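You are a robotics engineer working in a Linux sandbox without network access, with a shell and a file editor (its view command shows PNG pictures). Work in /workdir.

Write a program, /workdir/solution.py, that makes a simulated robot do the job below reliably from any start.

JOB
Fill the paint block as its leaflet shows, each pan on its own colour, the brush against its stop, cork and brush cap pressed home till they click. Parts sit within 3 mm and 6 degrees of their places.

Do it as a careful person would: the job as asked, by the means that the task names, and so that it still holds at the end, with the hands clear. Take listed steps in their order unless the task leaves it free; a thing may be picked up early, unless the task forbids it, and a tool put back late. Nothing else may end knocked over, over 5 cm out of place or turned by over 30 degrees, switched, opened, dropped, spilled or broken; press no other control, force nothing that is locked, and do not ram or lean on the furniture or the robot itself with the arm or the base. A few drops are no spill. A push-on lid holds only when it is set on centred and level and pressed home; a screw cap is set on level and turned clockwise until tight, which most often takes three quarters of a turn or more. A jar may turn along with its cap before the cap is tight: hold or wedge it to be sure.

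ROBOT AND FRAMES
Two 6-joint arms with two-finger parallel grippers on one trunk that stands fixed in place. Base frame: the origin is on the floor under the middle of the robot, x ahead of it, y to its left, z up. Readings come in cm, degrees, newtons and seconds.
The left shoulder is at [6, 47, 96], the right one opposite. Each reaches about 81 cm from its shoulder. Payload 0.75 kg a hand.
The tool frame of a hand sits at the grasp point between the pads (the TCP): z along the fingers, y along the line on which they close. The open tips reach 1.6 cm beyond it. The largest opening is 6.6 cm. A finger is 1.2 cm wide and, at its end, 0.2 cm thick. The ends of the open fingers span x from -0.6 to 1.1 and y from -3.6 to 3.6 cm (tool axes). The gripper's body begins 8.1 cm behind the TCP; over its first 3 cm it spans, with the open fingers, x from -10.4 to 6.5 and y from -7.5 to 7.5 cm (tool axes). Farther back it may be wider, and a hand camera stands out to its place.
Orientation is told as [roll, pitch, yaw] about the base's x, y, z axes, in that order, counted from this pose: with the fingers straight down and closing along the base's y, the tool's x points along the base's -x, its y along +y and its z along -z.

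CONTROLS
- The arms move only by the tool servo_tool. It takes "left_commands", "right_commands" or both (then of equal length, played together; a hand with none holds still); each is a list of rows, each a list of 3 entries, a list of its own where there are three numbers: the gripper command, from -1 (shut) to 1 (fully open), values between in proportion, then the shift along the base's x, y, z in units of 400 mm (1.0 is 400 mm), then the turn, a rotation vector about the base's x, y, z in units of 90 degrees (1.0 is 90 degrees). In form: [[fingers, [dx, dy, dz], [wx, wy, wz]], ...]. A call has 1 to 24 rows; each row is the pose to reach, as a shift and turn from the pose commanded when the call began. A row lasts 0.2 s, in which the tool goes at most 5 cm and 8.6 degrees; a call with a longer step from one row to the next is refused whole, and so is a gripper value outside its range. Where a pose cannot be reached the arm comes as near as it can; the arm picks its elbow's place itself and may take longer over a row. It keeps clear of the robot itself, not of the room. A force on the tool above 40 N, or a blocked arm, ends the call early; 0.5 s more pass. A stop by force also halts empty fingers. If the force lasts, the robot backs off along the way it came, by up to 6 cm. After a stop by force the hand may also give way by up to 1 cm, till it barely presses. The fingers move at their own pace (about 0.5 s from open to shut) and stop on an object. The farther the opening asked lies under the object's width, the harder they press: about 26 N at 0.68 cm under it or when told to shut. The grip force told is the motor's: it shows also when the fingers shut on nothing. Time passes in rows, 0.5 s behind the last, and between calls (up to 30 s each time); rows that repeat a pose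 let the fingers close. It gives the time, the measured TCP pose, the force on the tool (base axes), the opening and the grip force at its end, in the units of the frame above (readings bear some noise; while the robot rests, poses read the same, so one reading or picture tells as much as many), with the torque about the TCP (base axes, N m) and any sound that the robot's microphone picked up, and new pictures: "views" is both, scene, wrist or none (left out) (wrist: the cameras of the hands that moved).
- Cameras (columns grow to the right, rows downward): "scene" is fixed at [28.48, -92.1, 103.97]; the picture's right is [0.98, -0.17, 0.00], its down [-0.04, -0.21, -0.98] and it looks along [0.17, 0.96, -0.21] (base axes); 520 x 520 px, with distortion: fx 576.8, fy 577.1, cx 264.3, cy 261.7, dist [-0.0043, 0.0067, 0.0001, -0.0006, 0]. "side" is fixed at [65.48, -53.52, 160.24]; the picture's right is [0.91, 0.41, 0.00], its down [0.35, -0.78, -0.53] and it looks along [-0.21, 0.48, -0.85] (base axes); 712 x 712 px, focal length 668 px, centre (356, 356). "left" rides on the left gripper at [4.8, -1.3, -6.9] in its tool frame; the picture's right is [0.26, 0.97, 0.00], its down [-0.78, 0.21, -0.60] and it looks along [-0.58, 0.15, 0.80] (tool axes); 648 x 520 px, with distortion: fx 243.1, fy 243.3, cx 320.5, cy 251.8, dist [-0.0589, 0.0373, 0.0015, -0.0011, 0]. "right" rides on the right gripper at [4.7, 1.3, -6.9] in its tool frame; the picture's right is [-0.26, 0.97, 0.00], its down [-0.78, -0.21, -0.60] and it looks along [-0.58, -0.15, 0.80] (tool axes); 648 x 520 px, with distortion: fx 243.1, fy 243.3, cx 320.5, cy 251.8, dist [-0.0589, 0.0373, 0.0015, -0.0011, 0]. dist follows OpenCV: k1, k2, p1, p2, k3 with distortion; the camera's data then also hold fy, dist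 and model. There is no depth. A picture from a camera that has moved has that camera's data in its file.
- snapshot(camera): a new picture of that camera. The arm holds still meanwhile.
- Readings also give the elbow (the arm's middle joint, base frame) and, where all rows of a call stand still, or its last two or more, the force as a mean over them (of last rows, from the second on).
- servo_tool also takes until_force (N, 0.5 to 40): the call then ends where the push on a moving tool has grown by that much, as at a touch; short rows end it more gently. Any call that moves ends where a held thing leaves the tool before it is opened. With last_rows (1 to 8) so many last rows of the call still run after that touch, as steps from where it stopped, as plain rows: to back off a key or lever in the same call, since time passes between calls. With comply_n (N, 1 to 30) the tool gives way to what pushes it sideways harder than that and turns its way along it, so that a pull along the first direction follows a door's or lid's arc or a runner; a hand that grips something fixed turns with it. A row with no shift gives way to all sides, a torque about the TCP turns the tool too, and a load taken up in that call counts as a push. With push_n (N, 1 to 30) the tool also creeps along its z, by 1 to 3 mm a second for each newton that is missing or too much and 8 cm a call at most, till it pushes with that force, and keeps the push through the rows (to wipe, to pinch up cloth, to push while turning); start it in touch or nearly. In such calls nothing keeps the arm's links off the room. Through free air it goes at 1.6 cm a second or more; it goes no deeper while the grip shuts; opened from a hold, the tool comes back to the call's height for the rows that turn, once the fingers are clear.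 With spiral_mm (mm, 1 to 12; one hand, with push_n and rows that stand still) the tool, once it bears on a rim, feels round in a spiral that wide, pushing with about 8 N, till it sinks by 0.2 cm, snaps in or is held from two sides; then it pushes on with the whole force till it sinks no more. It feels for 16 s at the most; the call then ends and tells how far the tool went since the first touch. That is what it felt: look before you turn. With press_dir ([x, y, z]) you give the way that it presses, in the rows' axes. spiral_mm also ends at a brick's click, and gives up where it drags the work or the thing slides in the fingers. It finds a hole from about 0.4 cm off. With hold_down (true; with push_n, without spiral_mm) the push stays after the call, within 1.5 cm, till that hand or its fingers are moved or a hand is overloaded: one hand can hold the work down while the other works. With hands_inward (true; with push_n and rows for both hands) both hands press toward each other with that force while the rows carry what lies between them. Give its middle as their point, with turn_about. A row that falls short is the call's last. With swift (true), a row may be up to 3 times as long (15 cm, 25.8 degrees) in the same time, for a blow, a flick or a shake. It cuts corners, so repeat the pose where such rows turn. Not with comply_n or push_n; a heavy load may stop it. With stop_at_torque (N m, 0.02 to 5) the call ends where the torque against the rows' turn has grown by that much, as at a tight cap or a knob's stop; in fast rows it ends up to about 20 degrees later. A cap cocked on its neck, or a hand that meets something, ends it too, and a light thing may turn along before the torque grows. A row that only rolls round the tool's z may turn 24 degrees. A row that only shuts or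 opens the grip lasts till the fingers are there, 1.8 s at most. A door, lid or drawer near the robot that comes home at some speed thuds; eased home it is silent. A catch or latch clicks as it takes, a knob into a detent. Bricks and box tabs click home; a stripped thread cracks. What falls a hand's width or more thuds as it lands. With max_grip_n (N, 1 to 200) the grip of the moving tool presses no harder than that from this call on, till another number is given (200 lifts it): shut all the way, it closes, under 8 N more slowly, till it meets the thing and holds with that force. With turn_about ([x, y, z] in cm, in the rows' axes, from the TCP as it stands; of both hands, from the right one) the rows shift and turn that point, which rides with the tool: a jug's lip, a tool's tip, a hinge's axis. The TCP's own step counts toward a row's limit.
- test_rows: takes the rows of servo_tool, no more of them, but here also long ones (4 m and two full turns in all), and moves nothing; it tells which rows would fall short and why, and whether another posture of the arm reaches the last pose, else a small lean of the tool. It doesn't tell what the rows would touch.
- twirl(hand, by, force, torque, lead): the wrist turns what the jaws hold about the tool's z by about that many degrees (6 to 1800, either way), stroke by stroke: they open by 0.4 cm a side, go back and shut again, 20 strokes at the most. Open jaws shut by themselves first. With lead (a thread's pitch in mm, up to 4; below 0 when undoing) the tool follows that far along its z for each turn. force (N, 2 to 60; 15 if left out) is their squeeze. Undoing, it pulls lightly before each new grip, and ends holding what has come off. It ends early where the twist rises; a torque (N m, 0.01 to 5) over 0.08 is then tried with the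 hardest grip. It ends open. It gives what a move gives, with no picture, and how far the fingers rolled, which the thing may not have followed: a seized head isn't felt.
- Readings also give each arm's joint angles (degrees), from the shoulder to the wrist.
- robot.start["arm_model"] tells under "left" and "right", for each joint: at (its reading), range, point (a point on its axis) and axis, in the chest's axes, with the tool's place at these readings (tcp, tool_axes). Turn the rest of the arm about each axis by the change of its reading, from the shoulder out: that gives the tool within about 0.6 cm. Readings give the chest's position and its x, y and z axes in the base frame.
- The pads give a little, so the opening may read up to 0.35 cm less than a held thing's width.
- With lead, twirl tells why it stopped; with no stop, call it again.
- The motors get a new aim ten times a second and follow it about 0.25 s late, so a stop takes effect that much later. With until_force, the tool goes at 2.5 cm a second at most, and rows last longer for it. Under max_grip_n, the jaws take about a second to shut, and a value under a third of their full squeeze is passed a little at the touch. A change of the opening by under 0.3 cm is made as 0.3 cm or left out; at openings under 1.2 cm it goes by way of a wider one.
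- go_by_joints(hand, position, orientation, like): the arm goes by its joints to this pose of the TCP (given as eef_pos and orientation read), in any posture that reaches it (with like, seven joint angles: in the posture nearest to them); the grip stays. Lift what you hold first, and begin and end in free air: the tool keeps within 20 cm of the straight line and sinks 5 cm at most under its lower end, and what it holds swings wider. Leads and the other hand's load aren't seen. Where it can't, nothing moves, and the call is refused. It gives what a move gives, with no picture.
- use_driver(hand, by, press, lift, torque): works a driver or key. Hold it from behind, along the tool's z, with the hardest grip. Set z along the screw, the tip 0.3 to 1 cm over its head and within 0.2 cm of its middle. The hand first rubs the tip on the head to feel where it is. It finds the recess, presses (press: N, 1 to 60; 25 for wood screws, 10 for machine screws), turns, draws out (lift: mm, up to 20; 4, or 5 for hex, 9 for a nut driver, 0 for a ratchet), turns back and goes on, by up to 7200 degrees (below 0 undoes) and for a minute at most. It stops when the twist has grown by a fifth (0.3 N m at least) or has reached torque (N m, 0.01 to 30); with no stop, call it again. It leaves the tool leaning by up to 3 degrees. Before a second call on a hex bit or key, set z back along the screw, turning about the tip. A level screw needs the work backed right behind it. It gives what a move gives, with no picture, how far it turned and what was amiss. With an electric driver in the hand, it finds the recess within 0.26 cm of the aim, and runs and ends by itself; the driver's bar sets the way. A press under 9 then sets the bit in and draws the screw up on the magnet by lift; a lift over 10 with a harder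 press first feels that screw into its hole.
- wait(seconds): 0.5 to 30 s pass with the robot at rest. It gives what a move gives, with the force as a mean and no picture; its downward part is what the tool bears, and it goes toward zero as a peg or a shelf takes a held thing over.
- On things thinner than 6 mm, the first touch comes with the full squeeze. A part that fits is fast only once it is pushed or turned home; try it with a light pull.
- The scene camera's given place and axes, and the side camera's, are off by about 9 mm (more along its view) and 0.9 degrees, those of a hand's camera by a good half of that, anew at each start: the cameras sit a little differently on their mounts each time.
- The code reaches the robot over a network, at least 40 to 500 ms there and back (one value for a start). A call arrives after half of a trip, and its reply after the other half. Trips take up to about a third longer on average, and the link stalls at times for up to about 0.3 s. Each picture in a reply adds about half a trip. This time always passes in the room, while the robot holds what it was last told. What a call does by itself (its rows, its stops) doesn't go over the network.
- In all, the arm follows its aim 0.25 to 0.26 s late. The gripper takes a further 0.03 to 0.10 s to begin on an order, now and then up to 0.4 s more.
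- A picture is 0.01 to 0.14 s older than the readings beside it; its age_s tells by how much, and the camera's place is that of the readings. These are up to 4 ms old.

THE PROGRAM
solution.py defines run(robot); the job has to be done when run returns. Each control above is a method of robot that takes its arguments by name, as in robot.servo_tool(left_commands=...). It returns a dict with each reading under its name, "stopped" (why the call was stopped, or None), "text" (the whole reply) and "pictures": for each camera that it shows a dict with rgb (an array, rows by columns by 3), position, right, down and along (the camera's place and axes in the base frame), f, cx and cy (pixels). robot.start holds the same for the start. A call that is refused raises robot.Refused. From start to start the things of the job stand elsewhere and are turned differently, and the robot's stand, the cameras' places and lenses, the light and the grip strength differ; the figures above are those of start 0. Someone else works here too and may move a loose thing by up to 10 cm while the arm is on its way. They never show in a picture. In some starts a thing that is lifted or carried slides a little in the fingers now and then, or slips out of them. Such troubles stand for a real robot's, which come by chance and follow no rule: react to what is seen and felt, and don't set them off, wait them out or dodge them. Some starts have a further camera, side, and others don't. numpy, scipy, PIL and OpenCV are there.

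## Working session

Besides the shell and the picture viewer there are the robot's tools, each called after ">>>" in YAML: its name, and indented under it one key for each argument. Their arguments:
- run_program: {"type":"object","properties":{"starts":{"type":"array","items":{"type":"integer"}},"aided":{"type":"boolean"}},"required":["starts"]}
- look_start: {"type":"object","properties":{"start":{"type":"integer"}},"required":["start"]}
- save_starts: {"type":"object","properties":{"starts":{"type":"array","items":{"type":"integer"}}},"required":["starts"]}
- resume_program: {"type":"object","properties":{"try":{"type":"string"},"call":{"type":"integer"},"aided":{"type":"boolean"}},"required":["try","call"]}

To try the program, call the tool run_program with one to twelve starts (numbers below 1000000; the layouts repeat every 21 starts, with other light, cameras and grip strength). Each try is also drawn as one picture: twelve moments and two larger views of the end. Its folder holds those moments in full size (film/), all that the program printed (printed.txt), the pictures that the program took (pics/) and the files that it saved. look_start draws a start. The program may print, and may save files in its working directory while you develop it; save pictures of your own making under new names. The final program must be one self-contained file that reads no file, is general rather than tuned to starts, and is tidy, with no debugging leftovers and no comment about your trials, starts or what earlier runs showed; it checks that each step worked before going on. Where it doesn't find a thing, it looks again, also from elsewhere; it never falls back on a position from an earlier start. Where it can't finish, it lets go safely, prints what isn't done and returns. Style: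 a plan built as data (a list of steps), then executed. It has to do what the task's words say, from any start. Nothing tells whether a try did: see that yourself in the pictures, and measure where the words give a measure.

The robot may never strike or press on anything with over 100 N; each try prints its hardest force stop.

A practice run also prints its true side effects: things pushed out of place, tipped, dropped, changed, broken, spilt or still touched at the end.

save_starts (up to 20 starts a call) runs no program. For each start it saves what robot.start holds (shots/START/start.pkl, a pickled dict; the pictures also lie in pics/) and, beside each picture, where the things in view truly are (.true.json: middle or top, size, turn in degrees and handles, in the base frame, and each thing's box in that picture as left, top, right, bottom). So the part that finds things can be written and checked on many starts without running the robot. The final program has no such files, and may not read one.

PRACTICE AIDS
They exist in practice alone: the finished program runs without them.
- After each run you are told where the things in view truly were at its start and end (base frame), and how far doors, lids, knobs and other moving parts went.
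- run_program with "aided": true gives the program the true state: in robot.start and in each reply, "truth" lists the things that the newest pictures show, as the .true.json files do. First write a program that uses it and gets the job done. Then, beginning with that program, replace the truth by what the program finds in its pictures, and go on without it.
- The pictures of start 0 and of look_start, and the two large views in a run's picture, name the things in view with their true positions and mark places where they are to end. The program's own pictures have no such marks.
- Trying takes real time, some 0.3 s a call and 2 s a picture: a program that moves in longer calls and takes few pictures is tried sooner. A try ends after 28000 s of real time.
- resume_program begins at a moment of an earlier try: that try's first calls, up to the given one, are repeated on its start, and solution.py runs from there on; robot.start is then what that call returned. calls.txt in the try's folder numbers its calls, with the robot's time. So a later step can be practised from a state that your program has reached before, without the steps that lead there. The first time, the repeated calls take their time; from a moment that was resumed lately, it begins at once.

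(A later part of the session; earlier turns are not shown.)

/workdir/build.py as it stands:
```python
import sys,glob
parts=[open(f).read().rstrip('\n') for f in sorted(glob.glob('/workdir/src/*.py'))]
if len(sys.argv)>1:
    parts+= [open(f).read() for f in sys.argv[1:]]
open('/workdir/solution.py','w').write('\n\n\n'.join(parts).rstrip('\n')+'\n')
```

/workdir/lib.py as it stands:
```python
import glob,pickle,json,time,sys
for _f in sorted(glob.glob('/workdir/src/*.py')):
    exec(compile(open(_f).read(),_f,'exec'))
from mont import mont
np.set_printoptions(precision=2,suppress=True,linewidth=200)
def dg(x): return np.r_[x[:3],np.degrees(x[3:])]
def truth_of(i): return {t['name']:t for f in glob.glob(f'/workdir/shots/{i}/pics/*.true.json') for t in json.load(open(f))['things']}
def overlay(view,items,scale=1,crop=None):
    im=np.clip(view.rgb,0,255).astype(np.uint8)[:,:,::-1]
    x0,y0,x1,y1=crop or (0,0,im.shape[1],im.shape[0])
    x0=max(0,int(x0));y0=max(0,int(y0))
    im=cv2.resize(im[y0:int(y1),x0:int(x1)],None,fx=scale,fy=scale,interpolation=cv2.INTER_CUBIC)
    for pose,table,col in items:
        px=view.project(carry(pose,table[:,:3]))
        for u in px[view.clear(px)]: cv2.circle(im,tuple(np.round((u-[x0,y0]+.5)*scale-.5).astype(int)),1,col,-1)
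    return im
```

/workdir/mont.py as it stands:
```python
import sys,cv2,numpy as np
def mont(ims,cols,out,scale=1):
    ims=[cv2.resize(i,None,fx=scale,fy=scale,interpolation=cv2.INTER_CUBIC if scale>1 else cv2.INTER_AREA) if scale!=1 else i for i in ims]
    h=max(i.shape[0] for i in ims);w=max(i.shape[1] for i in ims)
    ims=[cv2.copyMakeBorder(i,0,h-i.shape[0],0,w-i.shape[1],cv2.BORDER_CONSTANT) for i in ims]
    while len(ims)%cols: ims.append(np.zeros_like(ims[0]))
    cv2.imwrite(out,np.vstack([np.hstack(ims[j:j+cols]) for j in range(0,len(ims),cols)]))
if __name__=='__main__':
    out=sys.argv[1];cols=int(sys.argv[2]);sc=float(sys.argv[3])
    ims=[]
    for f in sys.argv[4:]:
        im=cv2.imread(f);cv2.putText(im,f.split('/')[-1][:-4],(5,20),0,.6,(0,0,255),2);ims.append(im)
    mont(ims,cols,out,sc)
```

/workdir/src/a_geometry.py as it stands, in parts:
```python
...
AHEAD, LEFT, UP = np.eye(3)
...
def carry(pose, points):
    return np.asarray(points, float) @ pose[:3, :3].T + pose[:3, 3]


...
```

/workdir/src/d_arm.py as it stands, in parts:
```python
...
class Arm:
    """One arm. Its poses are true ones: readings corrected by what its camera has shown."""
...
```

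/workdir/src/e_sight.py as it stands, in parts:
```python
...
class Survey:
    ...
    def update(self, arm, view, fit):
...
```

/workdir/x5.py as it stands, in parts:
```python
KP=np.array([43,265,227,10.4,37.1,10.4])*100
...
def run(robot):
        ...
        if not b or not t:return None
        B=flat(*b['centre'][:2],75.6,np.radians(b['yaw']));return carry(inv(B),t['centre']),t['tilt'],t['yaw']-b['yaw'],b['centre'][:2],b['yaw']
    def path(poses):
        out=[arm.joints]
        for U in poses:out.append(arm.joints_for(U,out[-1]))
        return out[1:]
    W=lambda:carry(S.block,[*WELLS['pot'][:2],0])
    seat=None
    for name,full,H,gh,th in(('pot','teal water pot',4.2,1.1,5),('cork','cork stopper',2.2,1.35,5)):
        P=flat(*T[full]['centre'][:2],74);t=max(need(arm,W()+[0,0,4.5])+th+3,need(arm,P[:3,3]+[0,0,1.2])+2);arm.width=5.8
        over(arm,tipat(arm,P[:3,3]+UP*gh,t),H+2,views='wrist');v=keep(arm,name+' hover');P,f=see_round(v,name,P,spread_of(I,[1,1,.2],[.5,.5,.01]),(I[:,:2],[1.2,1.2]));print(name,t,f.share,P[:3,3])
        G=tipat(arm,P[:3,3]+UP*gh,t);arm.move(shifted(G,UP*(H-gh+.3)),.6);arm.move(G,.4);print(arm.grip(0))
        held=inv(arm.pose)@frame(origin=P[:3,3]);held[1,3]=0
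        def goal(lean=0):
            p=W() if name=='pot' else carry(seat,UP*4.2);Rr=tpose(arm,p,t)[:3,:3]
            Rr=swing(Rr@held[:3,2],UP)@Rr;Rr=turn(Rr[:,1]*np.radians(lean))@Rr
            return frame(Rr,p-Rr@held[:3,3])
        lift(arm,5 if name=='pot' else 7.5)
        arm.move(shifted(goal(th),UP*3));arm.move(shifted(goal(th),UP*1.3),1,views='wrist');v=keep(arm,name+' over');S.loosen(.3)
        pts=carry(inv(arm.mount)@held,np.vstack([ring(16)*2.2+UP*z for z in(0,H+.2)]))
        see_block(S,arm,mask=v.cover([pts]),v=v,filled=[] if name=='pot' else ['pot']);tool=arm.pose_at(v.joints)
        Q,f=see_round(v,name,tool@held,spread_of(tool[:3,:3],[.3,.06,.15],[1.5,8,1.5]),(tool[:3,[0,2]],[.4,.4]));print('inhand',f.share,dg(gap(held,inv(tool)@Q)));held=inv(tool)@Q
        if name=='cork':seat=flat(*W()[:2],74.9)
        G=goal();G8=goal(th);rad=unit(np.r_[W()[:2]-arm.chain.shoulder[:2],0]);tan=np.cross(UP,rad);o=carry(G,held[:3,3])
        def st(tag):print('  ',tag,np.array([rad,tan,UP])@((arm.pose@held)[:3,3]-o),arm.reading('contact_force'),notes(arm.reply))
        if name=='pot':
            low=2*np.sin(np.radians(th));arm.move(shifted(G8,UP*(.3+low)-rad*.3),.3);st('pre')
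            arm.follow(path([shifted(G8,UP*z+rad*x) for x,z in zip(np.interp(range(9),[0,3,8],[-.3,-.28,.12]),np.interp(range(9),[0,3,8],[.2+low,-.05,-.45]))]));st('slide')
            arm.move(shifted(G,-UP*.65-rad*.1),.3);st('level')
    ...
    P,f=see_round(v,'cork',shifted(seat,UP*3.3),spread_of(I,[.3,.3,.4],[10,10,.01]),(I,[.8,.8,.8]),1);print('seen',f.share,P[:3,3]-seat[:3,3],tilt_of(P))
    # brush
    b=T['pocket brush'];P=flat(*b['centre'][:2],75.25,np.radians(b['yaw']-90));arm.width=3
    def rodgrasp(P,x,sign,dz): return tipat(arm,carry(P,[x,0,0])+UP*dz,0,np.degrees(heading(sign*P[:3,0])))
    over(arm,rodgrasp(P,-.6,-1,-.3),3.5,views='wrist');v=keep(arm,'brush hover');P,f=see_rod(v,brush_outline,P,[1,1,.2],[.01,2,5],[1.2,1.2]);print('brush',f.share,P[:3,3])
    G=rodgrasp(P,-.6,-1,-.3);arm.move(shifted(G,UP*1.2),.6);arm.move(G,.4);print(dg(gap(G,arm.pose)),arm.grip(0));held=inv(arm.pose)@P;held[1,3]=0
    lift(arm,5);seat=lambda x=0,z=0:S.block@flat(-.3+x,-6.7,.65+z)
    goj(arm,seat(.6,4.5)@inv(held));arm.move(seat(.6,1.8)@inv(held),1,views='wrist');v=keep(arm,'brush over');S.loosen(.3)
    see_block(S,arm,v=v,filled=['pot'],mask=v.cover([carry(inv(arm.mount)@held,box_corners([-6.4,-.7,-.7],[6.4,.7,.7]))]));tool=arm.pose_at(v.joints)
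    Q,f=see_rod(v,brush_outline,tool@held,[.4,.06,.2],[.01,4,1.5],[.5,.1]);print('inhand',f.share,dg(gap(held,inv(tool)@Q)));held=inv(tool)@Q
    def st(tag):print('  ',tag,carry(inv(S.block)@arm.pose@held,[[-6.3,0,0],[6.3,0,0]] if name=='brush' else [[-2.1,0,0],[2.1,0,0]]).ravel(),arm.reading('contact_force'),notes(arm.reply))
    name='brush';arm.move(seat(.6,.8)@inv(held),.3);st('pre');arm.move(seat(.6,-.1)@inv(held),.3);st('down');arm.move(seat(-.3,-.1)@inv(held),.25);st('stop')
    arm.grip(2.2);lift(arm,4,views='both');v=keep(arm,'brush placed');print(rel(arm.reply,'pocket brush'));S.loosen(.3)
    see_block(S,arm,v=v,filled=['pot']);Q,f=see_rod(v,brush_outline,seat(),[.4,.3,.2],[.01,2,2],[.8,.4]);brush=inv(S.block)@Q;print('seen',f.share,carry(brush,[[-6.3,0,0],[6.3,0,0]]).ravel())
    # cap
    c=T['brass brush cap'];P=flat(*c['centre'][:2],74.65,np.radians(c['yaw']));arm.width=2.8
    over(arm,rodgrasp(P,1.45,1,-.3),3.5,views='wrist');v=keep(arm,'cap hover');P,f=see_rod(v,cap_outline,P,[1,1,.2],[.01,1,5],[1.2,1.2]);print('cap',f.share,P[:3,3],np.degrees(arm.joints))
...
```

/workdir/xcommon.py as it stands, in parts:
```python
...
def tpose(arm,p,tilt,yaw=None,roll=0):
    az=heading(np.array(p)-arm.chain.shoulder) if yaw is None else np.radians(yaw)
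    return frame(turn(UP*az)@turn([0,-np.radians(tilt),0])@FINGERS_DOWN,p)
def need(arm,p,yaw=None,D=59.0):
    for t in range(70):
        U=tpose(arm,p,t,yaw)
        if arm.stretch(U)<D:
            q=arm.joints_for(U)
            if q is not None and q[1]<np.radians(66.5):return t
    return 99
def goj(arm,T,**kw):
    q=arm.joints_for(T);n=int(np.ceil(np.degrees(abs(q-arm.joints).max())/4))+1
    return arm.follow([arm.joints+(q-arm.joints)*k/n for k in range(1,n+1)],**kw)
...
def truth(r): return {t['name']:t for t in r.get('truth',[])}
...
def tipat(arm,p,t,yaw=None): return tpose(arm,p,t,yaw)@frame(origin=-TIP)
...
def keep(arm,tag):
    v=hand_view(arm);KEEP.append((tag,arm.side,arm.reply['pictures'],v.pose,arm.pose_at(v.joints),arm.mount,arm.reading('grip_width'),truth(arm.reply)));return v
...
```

>>> run_program:
  starts: [19]
  aided: true

```text
start 19: the program crashed; ended at 126 s after 54 calls; force stops 0; side effects: pocket brush is still touched; picture: runs/013_start19/film.png
truly, at the start (base frame, cm): paint block middle [51.0, -1.6, 75.3], turned -98.0 degrees; yellow paint pan middle [59.6, 24.1, 74.8], turned -2.0 degrees; orange paint pan middle [49.3, 20.4, 74.8], turned 118.0 degrees; red paint pan middle [42.1, 13.9, 74.8], turned 10.0 degrees; pink paint pan middle [57.9, 14.4, 74.8], turned -93.0 degrees; purple paint pan middle [43.2, 19.8, 74.8], turned 132.0 degrees; blue paint pan middle [54.9, 21.2, 74.8], turned -89.0 degrees; green paint pan middle [51.6, 14.2, 74.8], turned 7.0 degrees; brown paint pan middle [40.0, 27.0, 74.8], turned -21.0 degrees; black paint pan middle [58.8, 30.3, 74.8], turned -40.0 degrees; teal water pot middle [50.0, -39.1, 76.1], turned -60.0 degrees; white mixing dish middle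 [55.7, -18.4, 74.9], turned 152.0 degrees; pocket brush middle [41.0, -22.5, 75.2], turned 10.0 degrees; cork stopper middle [61.2, -34.0, 75.1], turned 155.0 degrees; brass brush cap middle [53.0, -27.1, 74.6], turned -53.0 degrees; brush rest middle [40.8, -21.0, 74.6], turned -80.0 degrees
truly, at the end (base frame, cm): paint block middle [51.0, -1.7, 75.3], turned -98.0 degrees; yellow paint pan middle [59.6, 24.1, 74.8], turned -2.0 degrees; orange paint pan middle [49.3, 20.4, 74.8], turned 118.0 degrees; red paint pan middle [42.1, 13.9, 74.8], turned 10.0 degrees; pink paint pan middle [57.9, 14.4, 74.8], turned -93.0 degrees; purple paint pan middle [43.2, 19.8, 74.8], turned 132.0 degrees; blue paint pan middle [54.9, 21.2, 74.8], turned -89.0 degrees; green paint pan middle [51.6, 14.2, 74.8], turned 7.0 degrees; brown paint pan middle [40.0, 27.0, 74.8], turned -21.0 degrees; black paint pan middle [58.8, 30.3, 74.8], turned -40.0 degrees; teal water pot middle [55.0, -8.9, 77.0], turned -32.0 degrees; white mixing dish middle [55.7, -18.4, 74.9], turned 152.0 degrees; pocket brush middle [41.5, -22.1, 80.5], turned 11.0 degrees; cork stopper middle [55.0, -8.9, 79.3], turned -179.0 degrees; brass brush cap middle [53.0, -27.1, 74.6], turned -53.0 degrees; brush rest middle [41.0, -20.9, 74.6], turned -80.0 degrees
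 -98.27
right block 0.97 347 chi 1.8 [50.8  -1.91] -98.58
right block 0.98 366 chi 7.7 [50.84 -2.  ] -98.5
right block 1.0 348 chi 9.3 [50.85 -1.88] -98.46
[-0.07  0.22 -0.03 -0.62  2.03  0.54] [-0.11 -0.06 -0.02 -0.25 -0.61  0.24] [ 0.05  0.06  0.11 -0.06  0.06 -0.  ]
pot 17 0.8987341772151899 [ 49.58 -39.31  73.96]
3.86
right block 0.93 111 chi 10.9 [50.81 -1.92] -98.31
inhand 0.9104477611940298 [-0.13  0.01 -0.05 -0.12 -0.28  0.04]
   pre [-0.51 -0.02 -0.1 ] [7.7, 6.3, -2.0] ([], None)
   slide [ 0.03 -0.06 -0.21] [-5.4, -3.3, 0.4] ([], None)
   level [-0.1   0.01 -0.73] [6.5, 5.0, -1.2] ([], None)
(array([6.67, 4.98, 1.4 ]), 0, 66.0, [51.0, -1.6], -98.0)
seen 0.9620253164556962 [-0.07 -0.07 -0.05] 0.47497042574568554
cork 17 1.0 [ 60.69 -34.32  73.9 ]
3.84
right block 0.98 206 chi 6.1 [50.82 -1.88] -98.32
inhand 0.8085106382978723 [-0.07  0.02 -0.07 -0.05 -0.7   0.02]
   pre [-0.18 -0.09  0.51] [-2.7, -1.9, 1.7] ([], None)
   down [ 0.43 -0.08 -0.44] [0.6, 0.7, 1.6] ([], None)
   level [ 0.07  0.04 -0.78] [4.1, 2.7, 2.1] ([], None)
(array([6.45, 5.15, 3.9 ]), 1, -82.0, [51.0, -1.6], -98.0)
(array([6.56, 5.06, 3.8 ]), 0, -81.0, [51.0, -1.6], -98.0)
seen 0.967741935483871 [-0.01 -0.03  3.4 ] 0.38287347993629106
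press 5 [0.14 0.22 0.03] [3.4, 3.1, 4.4] ([], None)
press 10 [-0.03  0.08 -0.05] [2.4, 1.0, 9.3] (['heard: snap'], None)
press 15 [-0.24 -0.07 -0.03] [5.7, 4.8, 15.2] ([], None)
press 20 [-0.55 -0.17 -0.01] [6.2, 5.2, 18.7] ([], None)
press 25 [-0.82 -0.27 -0.  ] [2.4, 2.3, 22.7] ([], None)
press 30 [-1.11 -0.47  0.09] [9.6, 7.7, 31.1] ([], None)
(array([6.57, 4.96, 3.7 ]), 0, -81.0, [51.0, -1.7], -98.0)
seen 0.9508196721311475 [-0.1  -0.03  3.24] 0.20414710444717854
brush 0.8804347826086957 [ 40.5  -22.4   75.29]
[ 0.13  0.14  0.02  0.31 -0.09  0.06] 1.16
Traceback (most recent call last):
  File "solution.py", line 780, in run
    goj(arm,seat(.6,4.5)@inv(held));arm.move(seat(.6,1.8)@inv(held),1,views='wrist');v=keep(arm,'brush over');S.loosen(.3)
    ~~~^^^^^^^^^^^^^^^^^^^^^^^^^^^^
  File "solution.py", line 653, in goj
    q=arm.joints_for(T);n=int(np.ceil(np.degrees(abs(q-arm.joints).max())/4))+1
                                                     ~^~~~~~~~~~~
TypeError: unsupported operand type(s) for -: 'NoneType' and 'float'
```

```bash
cd /workdir
python - <<'E'
s=open('x5.py').read()
a=s.index("    for name,full,H,gh,th in");b=s.index("    # brush")
s=s[:a]+s[b:]
s=s.replace("def rodgrasp(P,x,sign,dz): return tipat(arm,carry(P,[x,0,0])+UP*dz,0,","def rodgrasp(P,x,sign,dz): return tipat(arm,carry(P,[x,0,0])+UP*dz,15 if sign<0 else 0,").replace("filled=['pot']","filled=[]")
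open('x6.py','w').write(s)
E
python build.py xcommon.py x6.py
```

```text
(no output)
```

>>> run_program:
  starts: [19]
  aided: true

```text
start 19: the program ran to its end; ended at 136 s after 56 calls; force stops 0; side effects: none; picture: runs/014_start19/film.png
truly, at the start (base frame, cm): paint block middle [51.0, -1.6, 75.3], turned -98.0 degrees; yellow paint pan middle [59.6, 24.1, 74.8], turned -2.0 degrees; orange paint pan middle [49.3, 20.4, 74.8], turned 118.0 degrees; red paint pan middle [42.1, 13.9, 74.8], turned 10.0 degrees; pink paint pan middle [57.9, 14.4, 74.8], turned -93.0 degrees; purple paint pan middle [43.2, 19.8, 74.8], turned 132.0 degrees; blue paint pan middle [54.9, 21.2, 74.8], turned -89.0 degrees; green paint pan middle [51.6, 14.2, 74.8], turned 7.0 degrees; brown paint pan middle [40.0, 27.0, 74.8], turned -21.0 degrees; black paint pan middle [58.8, 30.3, 74.8], turned -40.0 degrees; teal water pot middle [50.0, -39.1, 76.1], turned -60.0 degrees; white mixing dish middle [55.7, -18.4, 74.9], turned 152.0 degrees; pocket brush middle [41.0, -22.5, 75.2], turned 10.0 degrees; cork stopper middle [61.2, -34.0, 75.1], turned 155.0 degrees; brass brush cap middle [53.0, -27.1, 74.6], turned -53.0 degrees; brush rest middle [40.8, -21.0, 74.6], turned -80.0 degrees
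truly, at the end (base frame, cm): paint block middle [50.9, -1.2, 75.3], turned -102.0 degrees; yellow paint pan middle [59.6, 24.1, 74.8], turned -2.0 degrees; orange paint pan middle [49.3, 20.4, 74.8], turned 118.0 degrees; red paint pan middle [42.1, 13.9, 74.8], turned 10.0 degrees; pink paint pan middle [57.9, 14.4, 74.8], turned -93.0 degrees; purple paint pan middle [43.2, 19.8, 74.8], turned 132.0 degrees; blue paint pan middle [54.9, 21.2, 74.8], turned -89.0 degrees; green paint pan middle [51.6, 14.2, 74.8], turned 7.0 degrees; brown paint pan middle [40.0, 27.0, 74.8], turned -21.0 degrees; black paint pan middle [58.8, 30.3, 74.8], turned -40.0 degrees; teal water pot middle [50.0, -39.1, 76.1], turned -60.0 degrees; white mixing dish middle [55.7, -18.4, 74.9], turned 152.0 degrees; pocket brush middle [44.4, 0.5, 76.2], turned -12.0 degrees; cork stopper middle [61.2, -34.0, 75.1], turned 155.0 degrees; brass brush cap middle [43.4, -4.2, 76.2], turned -12.0 degrees; brush rest middle [40.9, -21.0, 74.6], turned -81.0 degrees
rray([-0.3, -6.5,  0.7]), 90, 89.0)
   on [ 4.09 -6.61  1.38  8.29 -6.65  1.37] [-2.2, -2.2, 1.1] ([], None)
       (array([ 6.28, -6.59,  1.4 ]), 90, 91.0, [51.0, -1.5], -98.0) (array([-0.28, -6.6 ,  1.  ]), 87, 73.0)
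   down [ 3.98 -6.63  0.61  8.18 -6.63  0.58] [0.7, 0.8, 9.4] ([], None)
       (array([ 6.18, -6.6 ,  0.6 ]), 90, 90.0, [51.0, -1.5], -98.0) (array([-0.28, -6.6 ,  0.6 ]), 90, 90.0)
   fwd [ 3.09 -6.8   0.63  7.29 -6.79  0.65] [-4.3, -3.7, 0.3] ([], None)
       (array([ 5.19, -6.74,  0.7 ]), 89, 93.0, [51.0, -1.5], -98.0) (array([-0.37, -6.72,  0.6 ]), 90, 89.0)
   3 [ 2.56 -6.83  0.8   6.76 -6.88  0.71] [2.2, -2.7, -0.9] ([], None)
      L [-8.51 -6.77  0.06] [1.4, 3.8, 14.9]
   6 [ 2.29 -6.76  0.81  6.48 -6.9   0.62] [0.0, -11.9, 0.0] (['heard: snap'], None)
      L [-8.49 -6.78  0.07] [4.6, 8.9, 18.1]
   9 [ 1.84 -6.73  0.95  6.02 -6.97  0.6 ] [-1.5, -18.9, 2.2] ([], None)
      L [-8.08 -6.96  0.12] [5.6, 15.9, 16.9]
   12 [ 1.9  -6.71  1.01  6.06 -7.01  0.55] [-2.3, -3.2, 3.9] (['stops so far: 1', 'stopped in row 7 (left hand): the arm was blocked (hand on something outside); the commanded pose is now the measured one'], 'stopped in row 7 (left hand): the arm was blocked (hand on something outside); the commanded pose is now the measured one')
      L [-7.98 -6.91  0.11] [-0.3, 0.9, 4.9]
   15 [ 1.8  -6.6   1.15  5.94 -7.02  0.55] [-0.5, -2.3, 5.1] (['left hand out of reach, approached as far as the arm can: row 6 (row 6: the arm would meet the other arm; short by 1.1 cm and 1.0 degrees)', 'right hand out of reach, approached as far as the arm can: row 6 (row 6: the arm would meet the other arm; short by 0.9 cm and 1.0 degrees)', 'stops so far: 2', 'stopped in row 7 (left hand): the arm was blocked (hand on something outside); the commanded pose is now the measured one'], 'stopped in row 7 (left hand): the arm was blocked (hand on something outside); the commanded pose is now the measured one')
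      L [-7.98 -6.92  0.15] [0.5, -0.5, 5.1]
   18 [ 1.32 -6.64  1.27  5.4  -7.3   0.52] [-0.8, -0.8, 5.0] (['stops so far: 3', 'stopped in row 6 (left hand): the arm was blocked (hand on something outside); the commanded pose is now the measured one'], 'stopped in row 6 (left hand): the arm was blocked (hand on something outside); the commanded pose is now the measured one')
      L [-8.39 -6.56  0.14] [1.6, -0.4, 4.1]
(array([ 4.49, -6.71,  0.6 ]), 90, 90.0, [50.9, -1.2], -102.0) (array([-0.31, -6.71,  0.6 ]), 90, 90.0, [50.9, -1.2], -102.0)
```

```bash
cd /workdir && tail -n +13 runs/014_start19/printed.txt | head -24 | cut -c1-220; cat > g6.py <<'E'
from lib import *
K=pickle.load(open('runs/014_start19/keep.pkl','rb'));print([k[0] for k in K])
D={k[0]:k for k in K}
mont([D[t][2]['right']['rgb'][:,:,::-1].copy() for t in('brush over','brush placed','cap over','cap pre','cap on','cap done')],3,'my/g1.png',.8)
E
python g6.py
```

```text
brush 0.8045977011494253 [ 40.38 -22.48  75.33]
[ 0.09  0.12  0.08 -0.05 -0.36 -0.  ] 1.16
right block 0.98 177 chi 8.3 [50.73 -1.97] -98.61
inhand 0.85 [-0.05  0.01  0.    0.04 -0.22  0.15]
   pre [-5.93 -6.86  1.4   6.67 -6.85  1.39] [-3.5, -4.1, 0.5] ([], None)
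   down [-6.29 -6.55  0.85  6.31 -6.59  0.75] [-1.3, -1.3, 1.3] ([], None)
   stop [-6.72 -6.54  0.68  5.88 -6.51  0.78] [-6.6, -8.1, 5.6] ([], None)
(array([-0.28, -6.6 ,  0.7 ]), 90, 91.0, [51.1, -1.6], -98.0)
right block 0.97 222 chi 3.5 [50.78 -1.95] -98.79
seen 0.8 [-6.66 -6.66  0.8   5.94 -6.5   0.51]
cap 0.47058823529411764 [ 52.33 -27.55  74.74] [21.26 42.63 75.35  0.24 59.37 73.27]
[ 0.16  0.01 -0.02  0.15 -0.42  0.26] 1.2
right block 1.0 54 chi 16.4 [50.92 -1.91] -98.61
inhand 0.8113207547169812 [ 0.03  0.06  0.05 -0.02  2.59  0.95]
hold [-8.43 -6.65  0.05] [6.3, -7.1, 13.6]
   pre [ 6.99 -6.4   0.76 11.19 -6.4   0.77] [-2.1, -4.2, 0.9] ([], None)
       (array([ 8.98, -6.41,  0.8 ]), 89, 93.0, [51.0, -1.6], -98.0) (array([-0.3, -6.5,  0.7]), 90, 90.0)
   in [ 5.49 -6.59  0.63  9.69 -6.58  0.65] [-3.7, -5.1, 0.7] ([], None)
       (array([ 7.49, -6.62,  0.7 ]), 89, 94.0, [51.0, -1.6], -98.0) (array([-0.3, -6.5,  0.7]), 90, 90.0)
   up [ 5.32 -6.45  0.99  9.52 -6.47  1.  ] [0.2, 0.3, -2.9] ([], None)
       (array([ 7.38, -6.54,  1.  ]), 89, 93.0, [51.0, -1.6], -98.0) (array([-0.3, -6.5,  0.7]), 90, 89.0)
   on [ 4.09 -6.61  1.38  8.29 -6.65  1.37] [-2.2, -2.2, 1.1] ([], None)
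       (array([ 6.28, -6.59,  1.4 ]), 90, 91.0, [51.0, -1.5], -98.0) (array([-0.28, -6.6 ,  1.  ]), 87, 73.0)
   down [ 3.98 -6.63  0.61  8.18 -6.63  0.58] [0.7, 0.8, 9.4] ([], None)
['brush hover', 'brush over', 'brush placed', 'cap hover', 'cap over', 'cap pre', 'cap in', 'cap up', 'cap on', 'cap down', 'cap fwd', 'cap done']
```

View /workdir/my/g1.png

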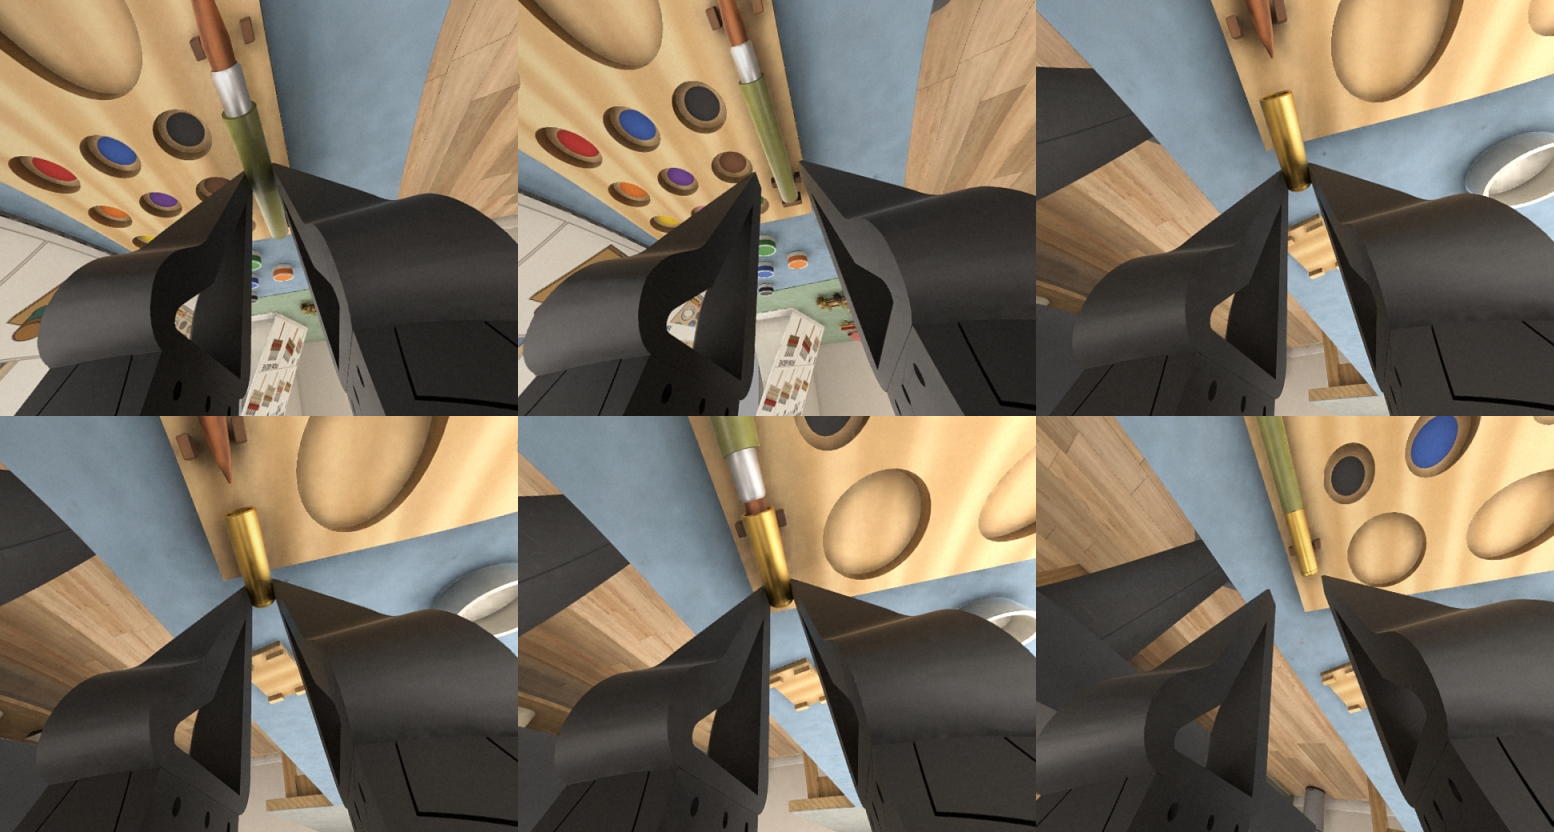

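```bash
cd /workdir
cat > x7.py <<'E'
def run(robot):
    T=truth(robot.start);b=T['paint block'];c=b['centre']
    arms=[Arm(robot,s) for s in('left','right')];LOG=[]
    def shot(arm,tag,U):
        goj(arm,U,views='wrist',rest=2);r={k:v for k,v in arm.reply.items() if k!='text'};LOG.append((tag,arm.side,r));T.update(truth(arm.reply))
    goj(arms[1],tpose(arms[1],[30,-36,94],10))
    for arm,sg,ys in zip(arms,(1,-1),((28,6),(-36,-10))):
        for x,y,t in((39,ys[0],10),(50,ys[0],30),(49,ys[1],30),(39,ys[1],10)):
            p=[x,y,90];shot(arm,'survey',tpose(arm,p,max(t,need(arm,p,0)),0))
        for k,(dx,dy,z,t) in enumerate([(-10,6,92,10),(-12,12,86,30),(-8,2,85,0),(-14,-2,88,20)]):
            p=[c[0]+dx,c[1]+sg*dy,z];shot(arm,'calib',tpose(arm,p,max(t,need(arm,p))))
        goj(arm,tpose(arm,[30,sg*36,94],10))
    pickle.dump((robot.start,LOG,T),open('log.pkl','wb'))
E
python build.py xcommon.py x7.py
```

```text
(no output)
```

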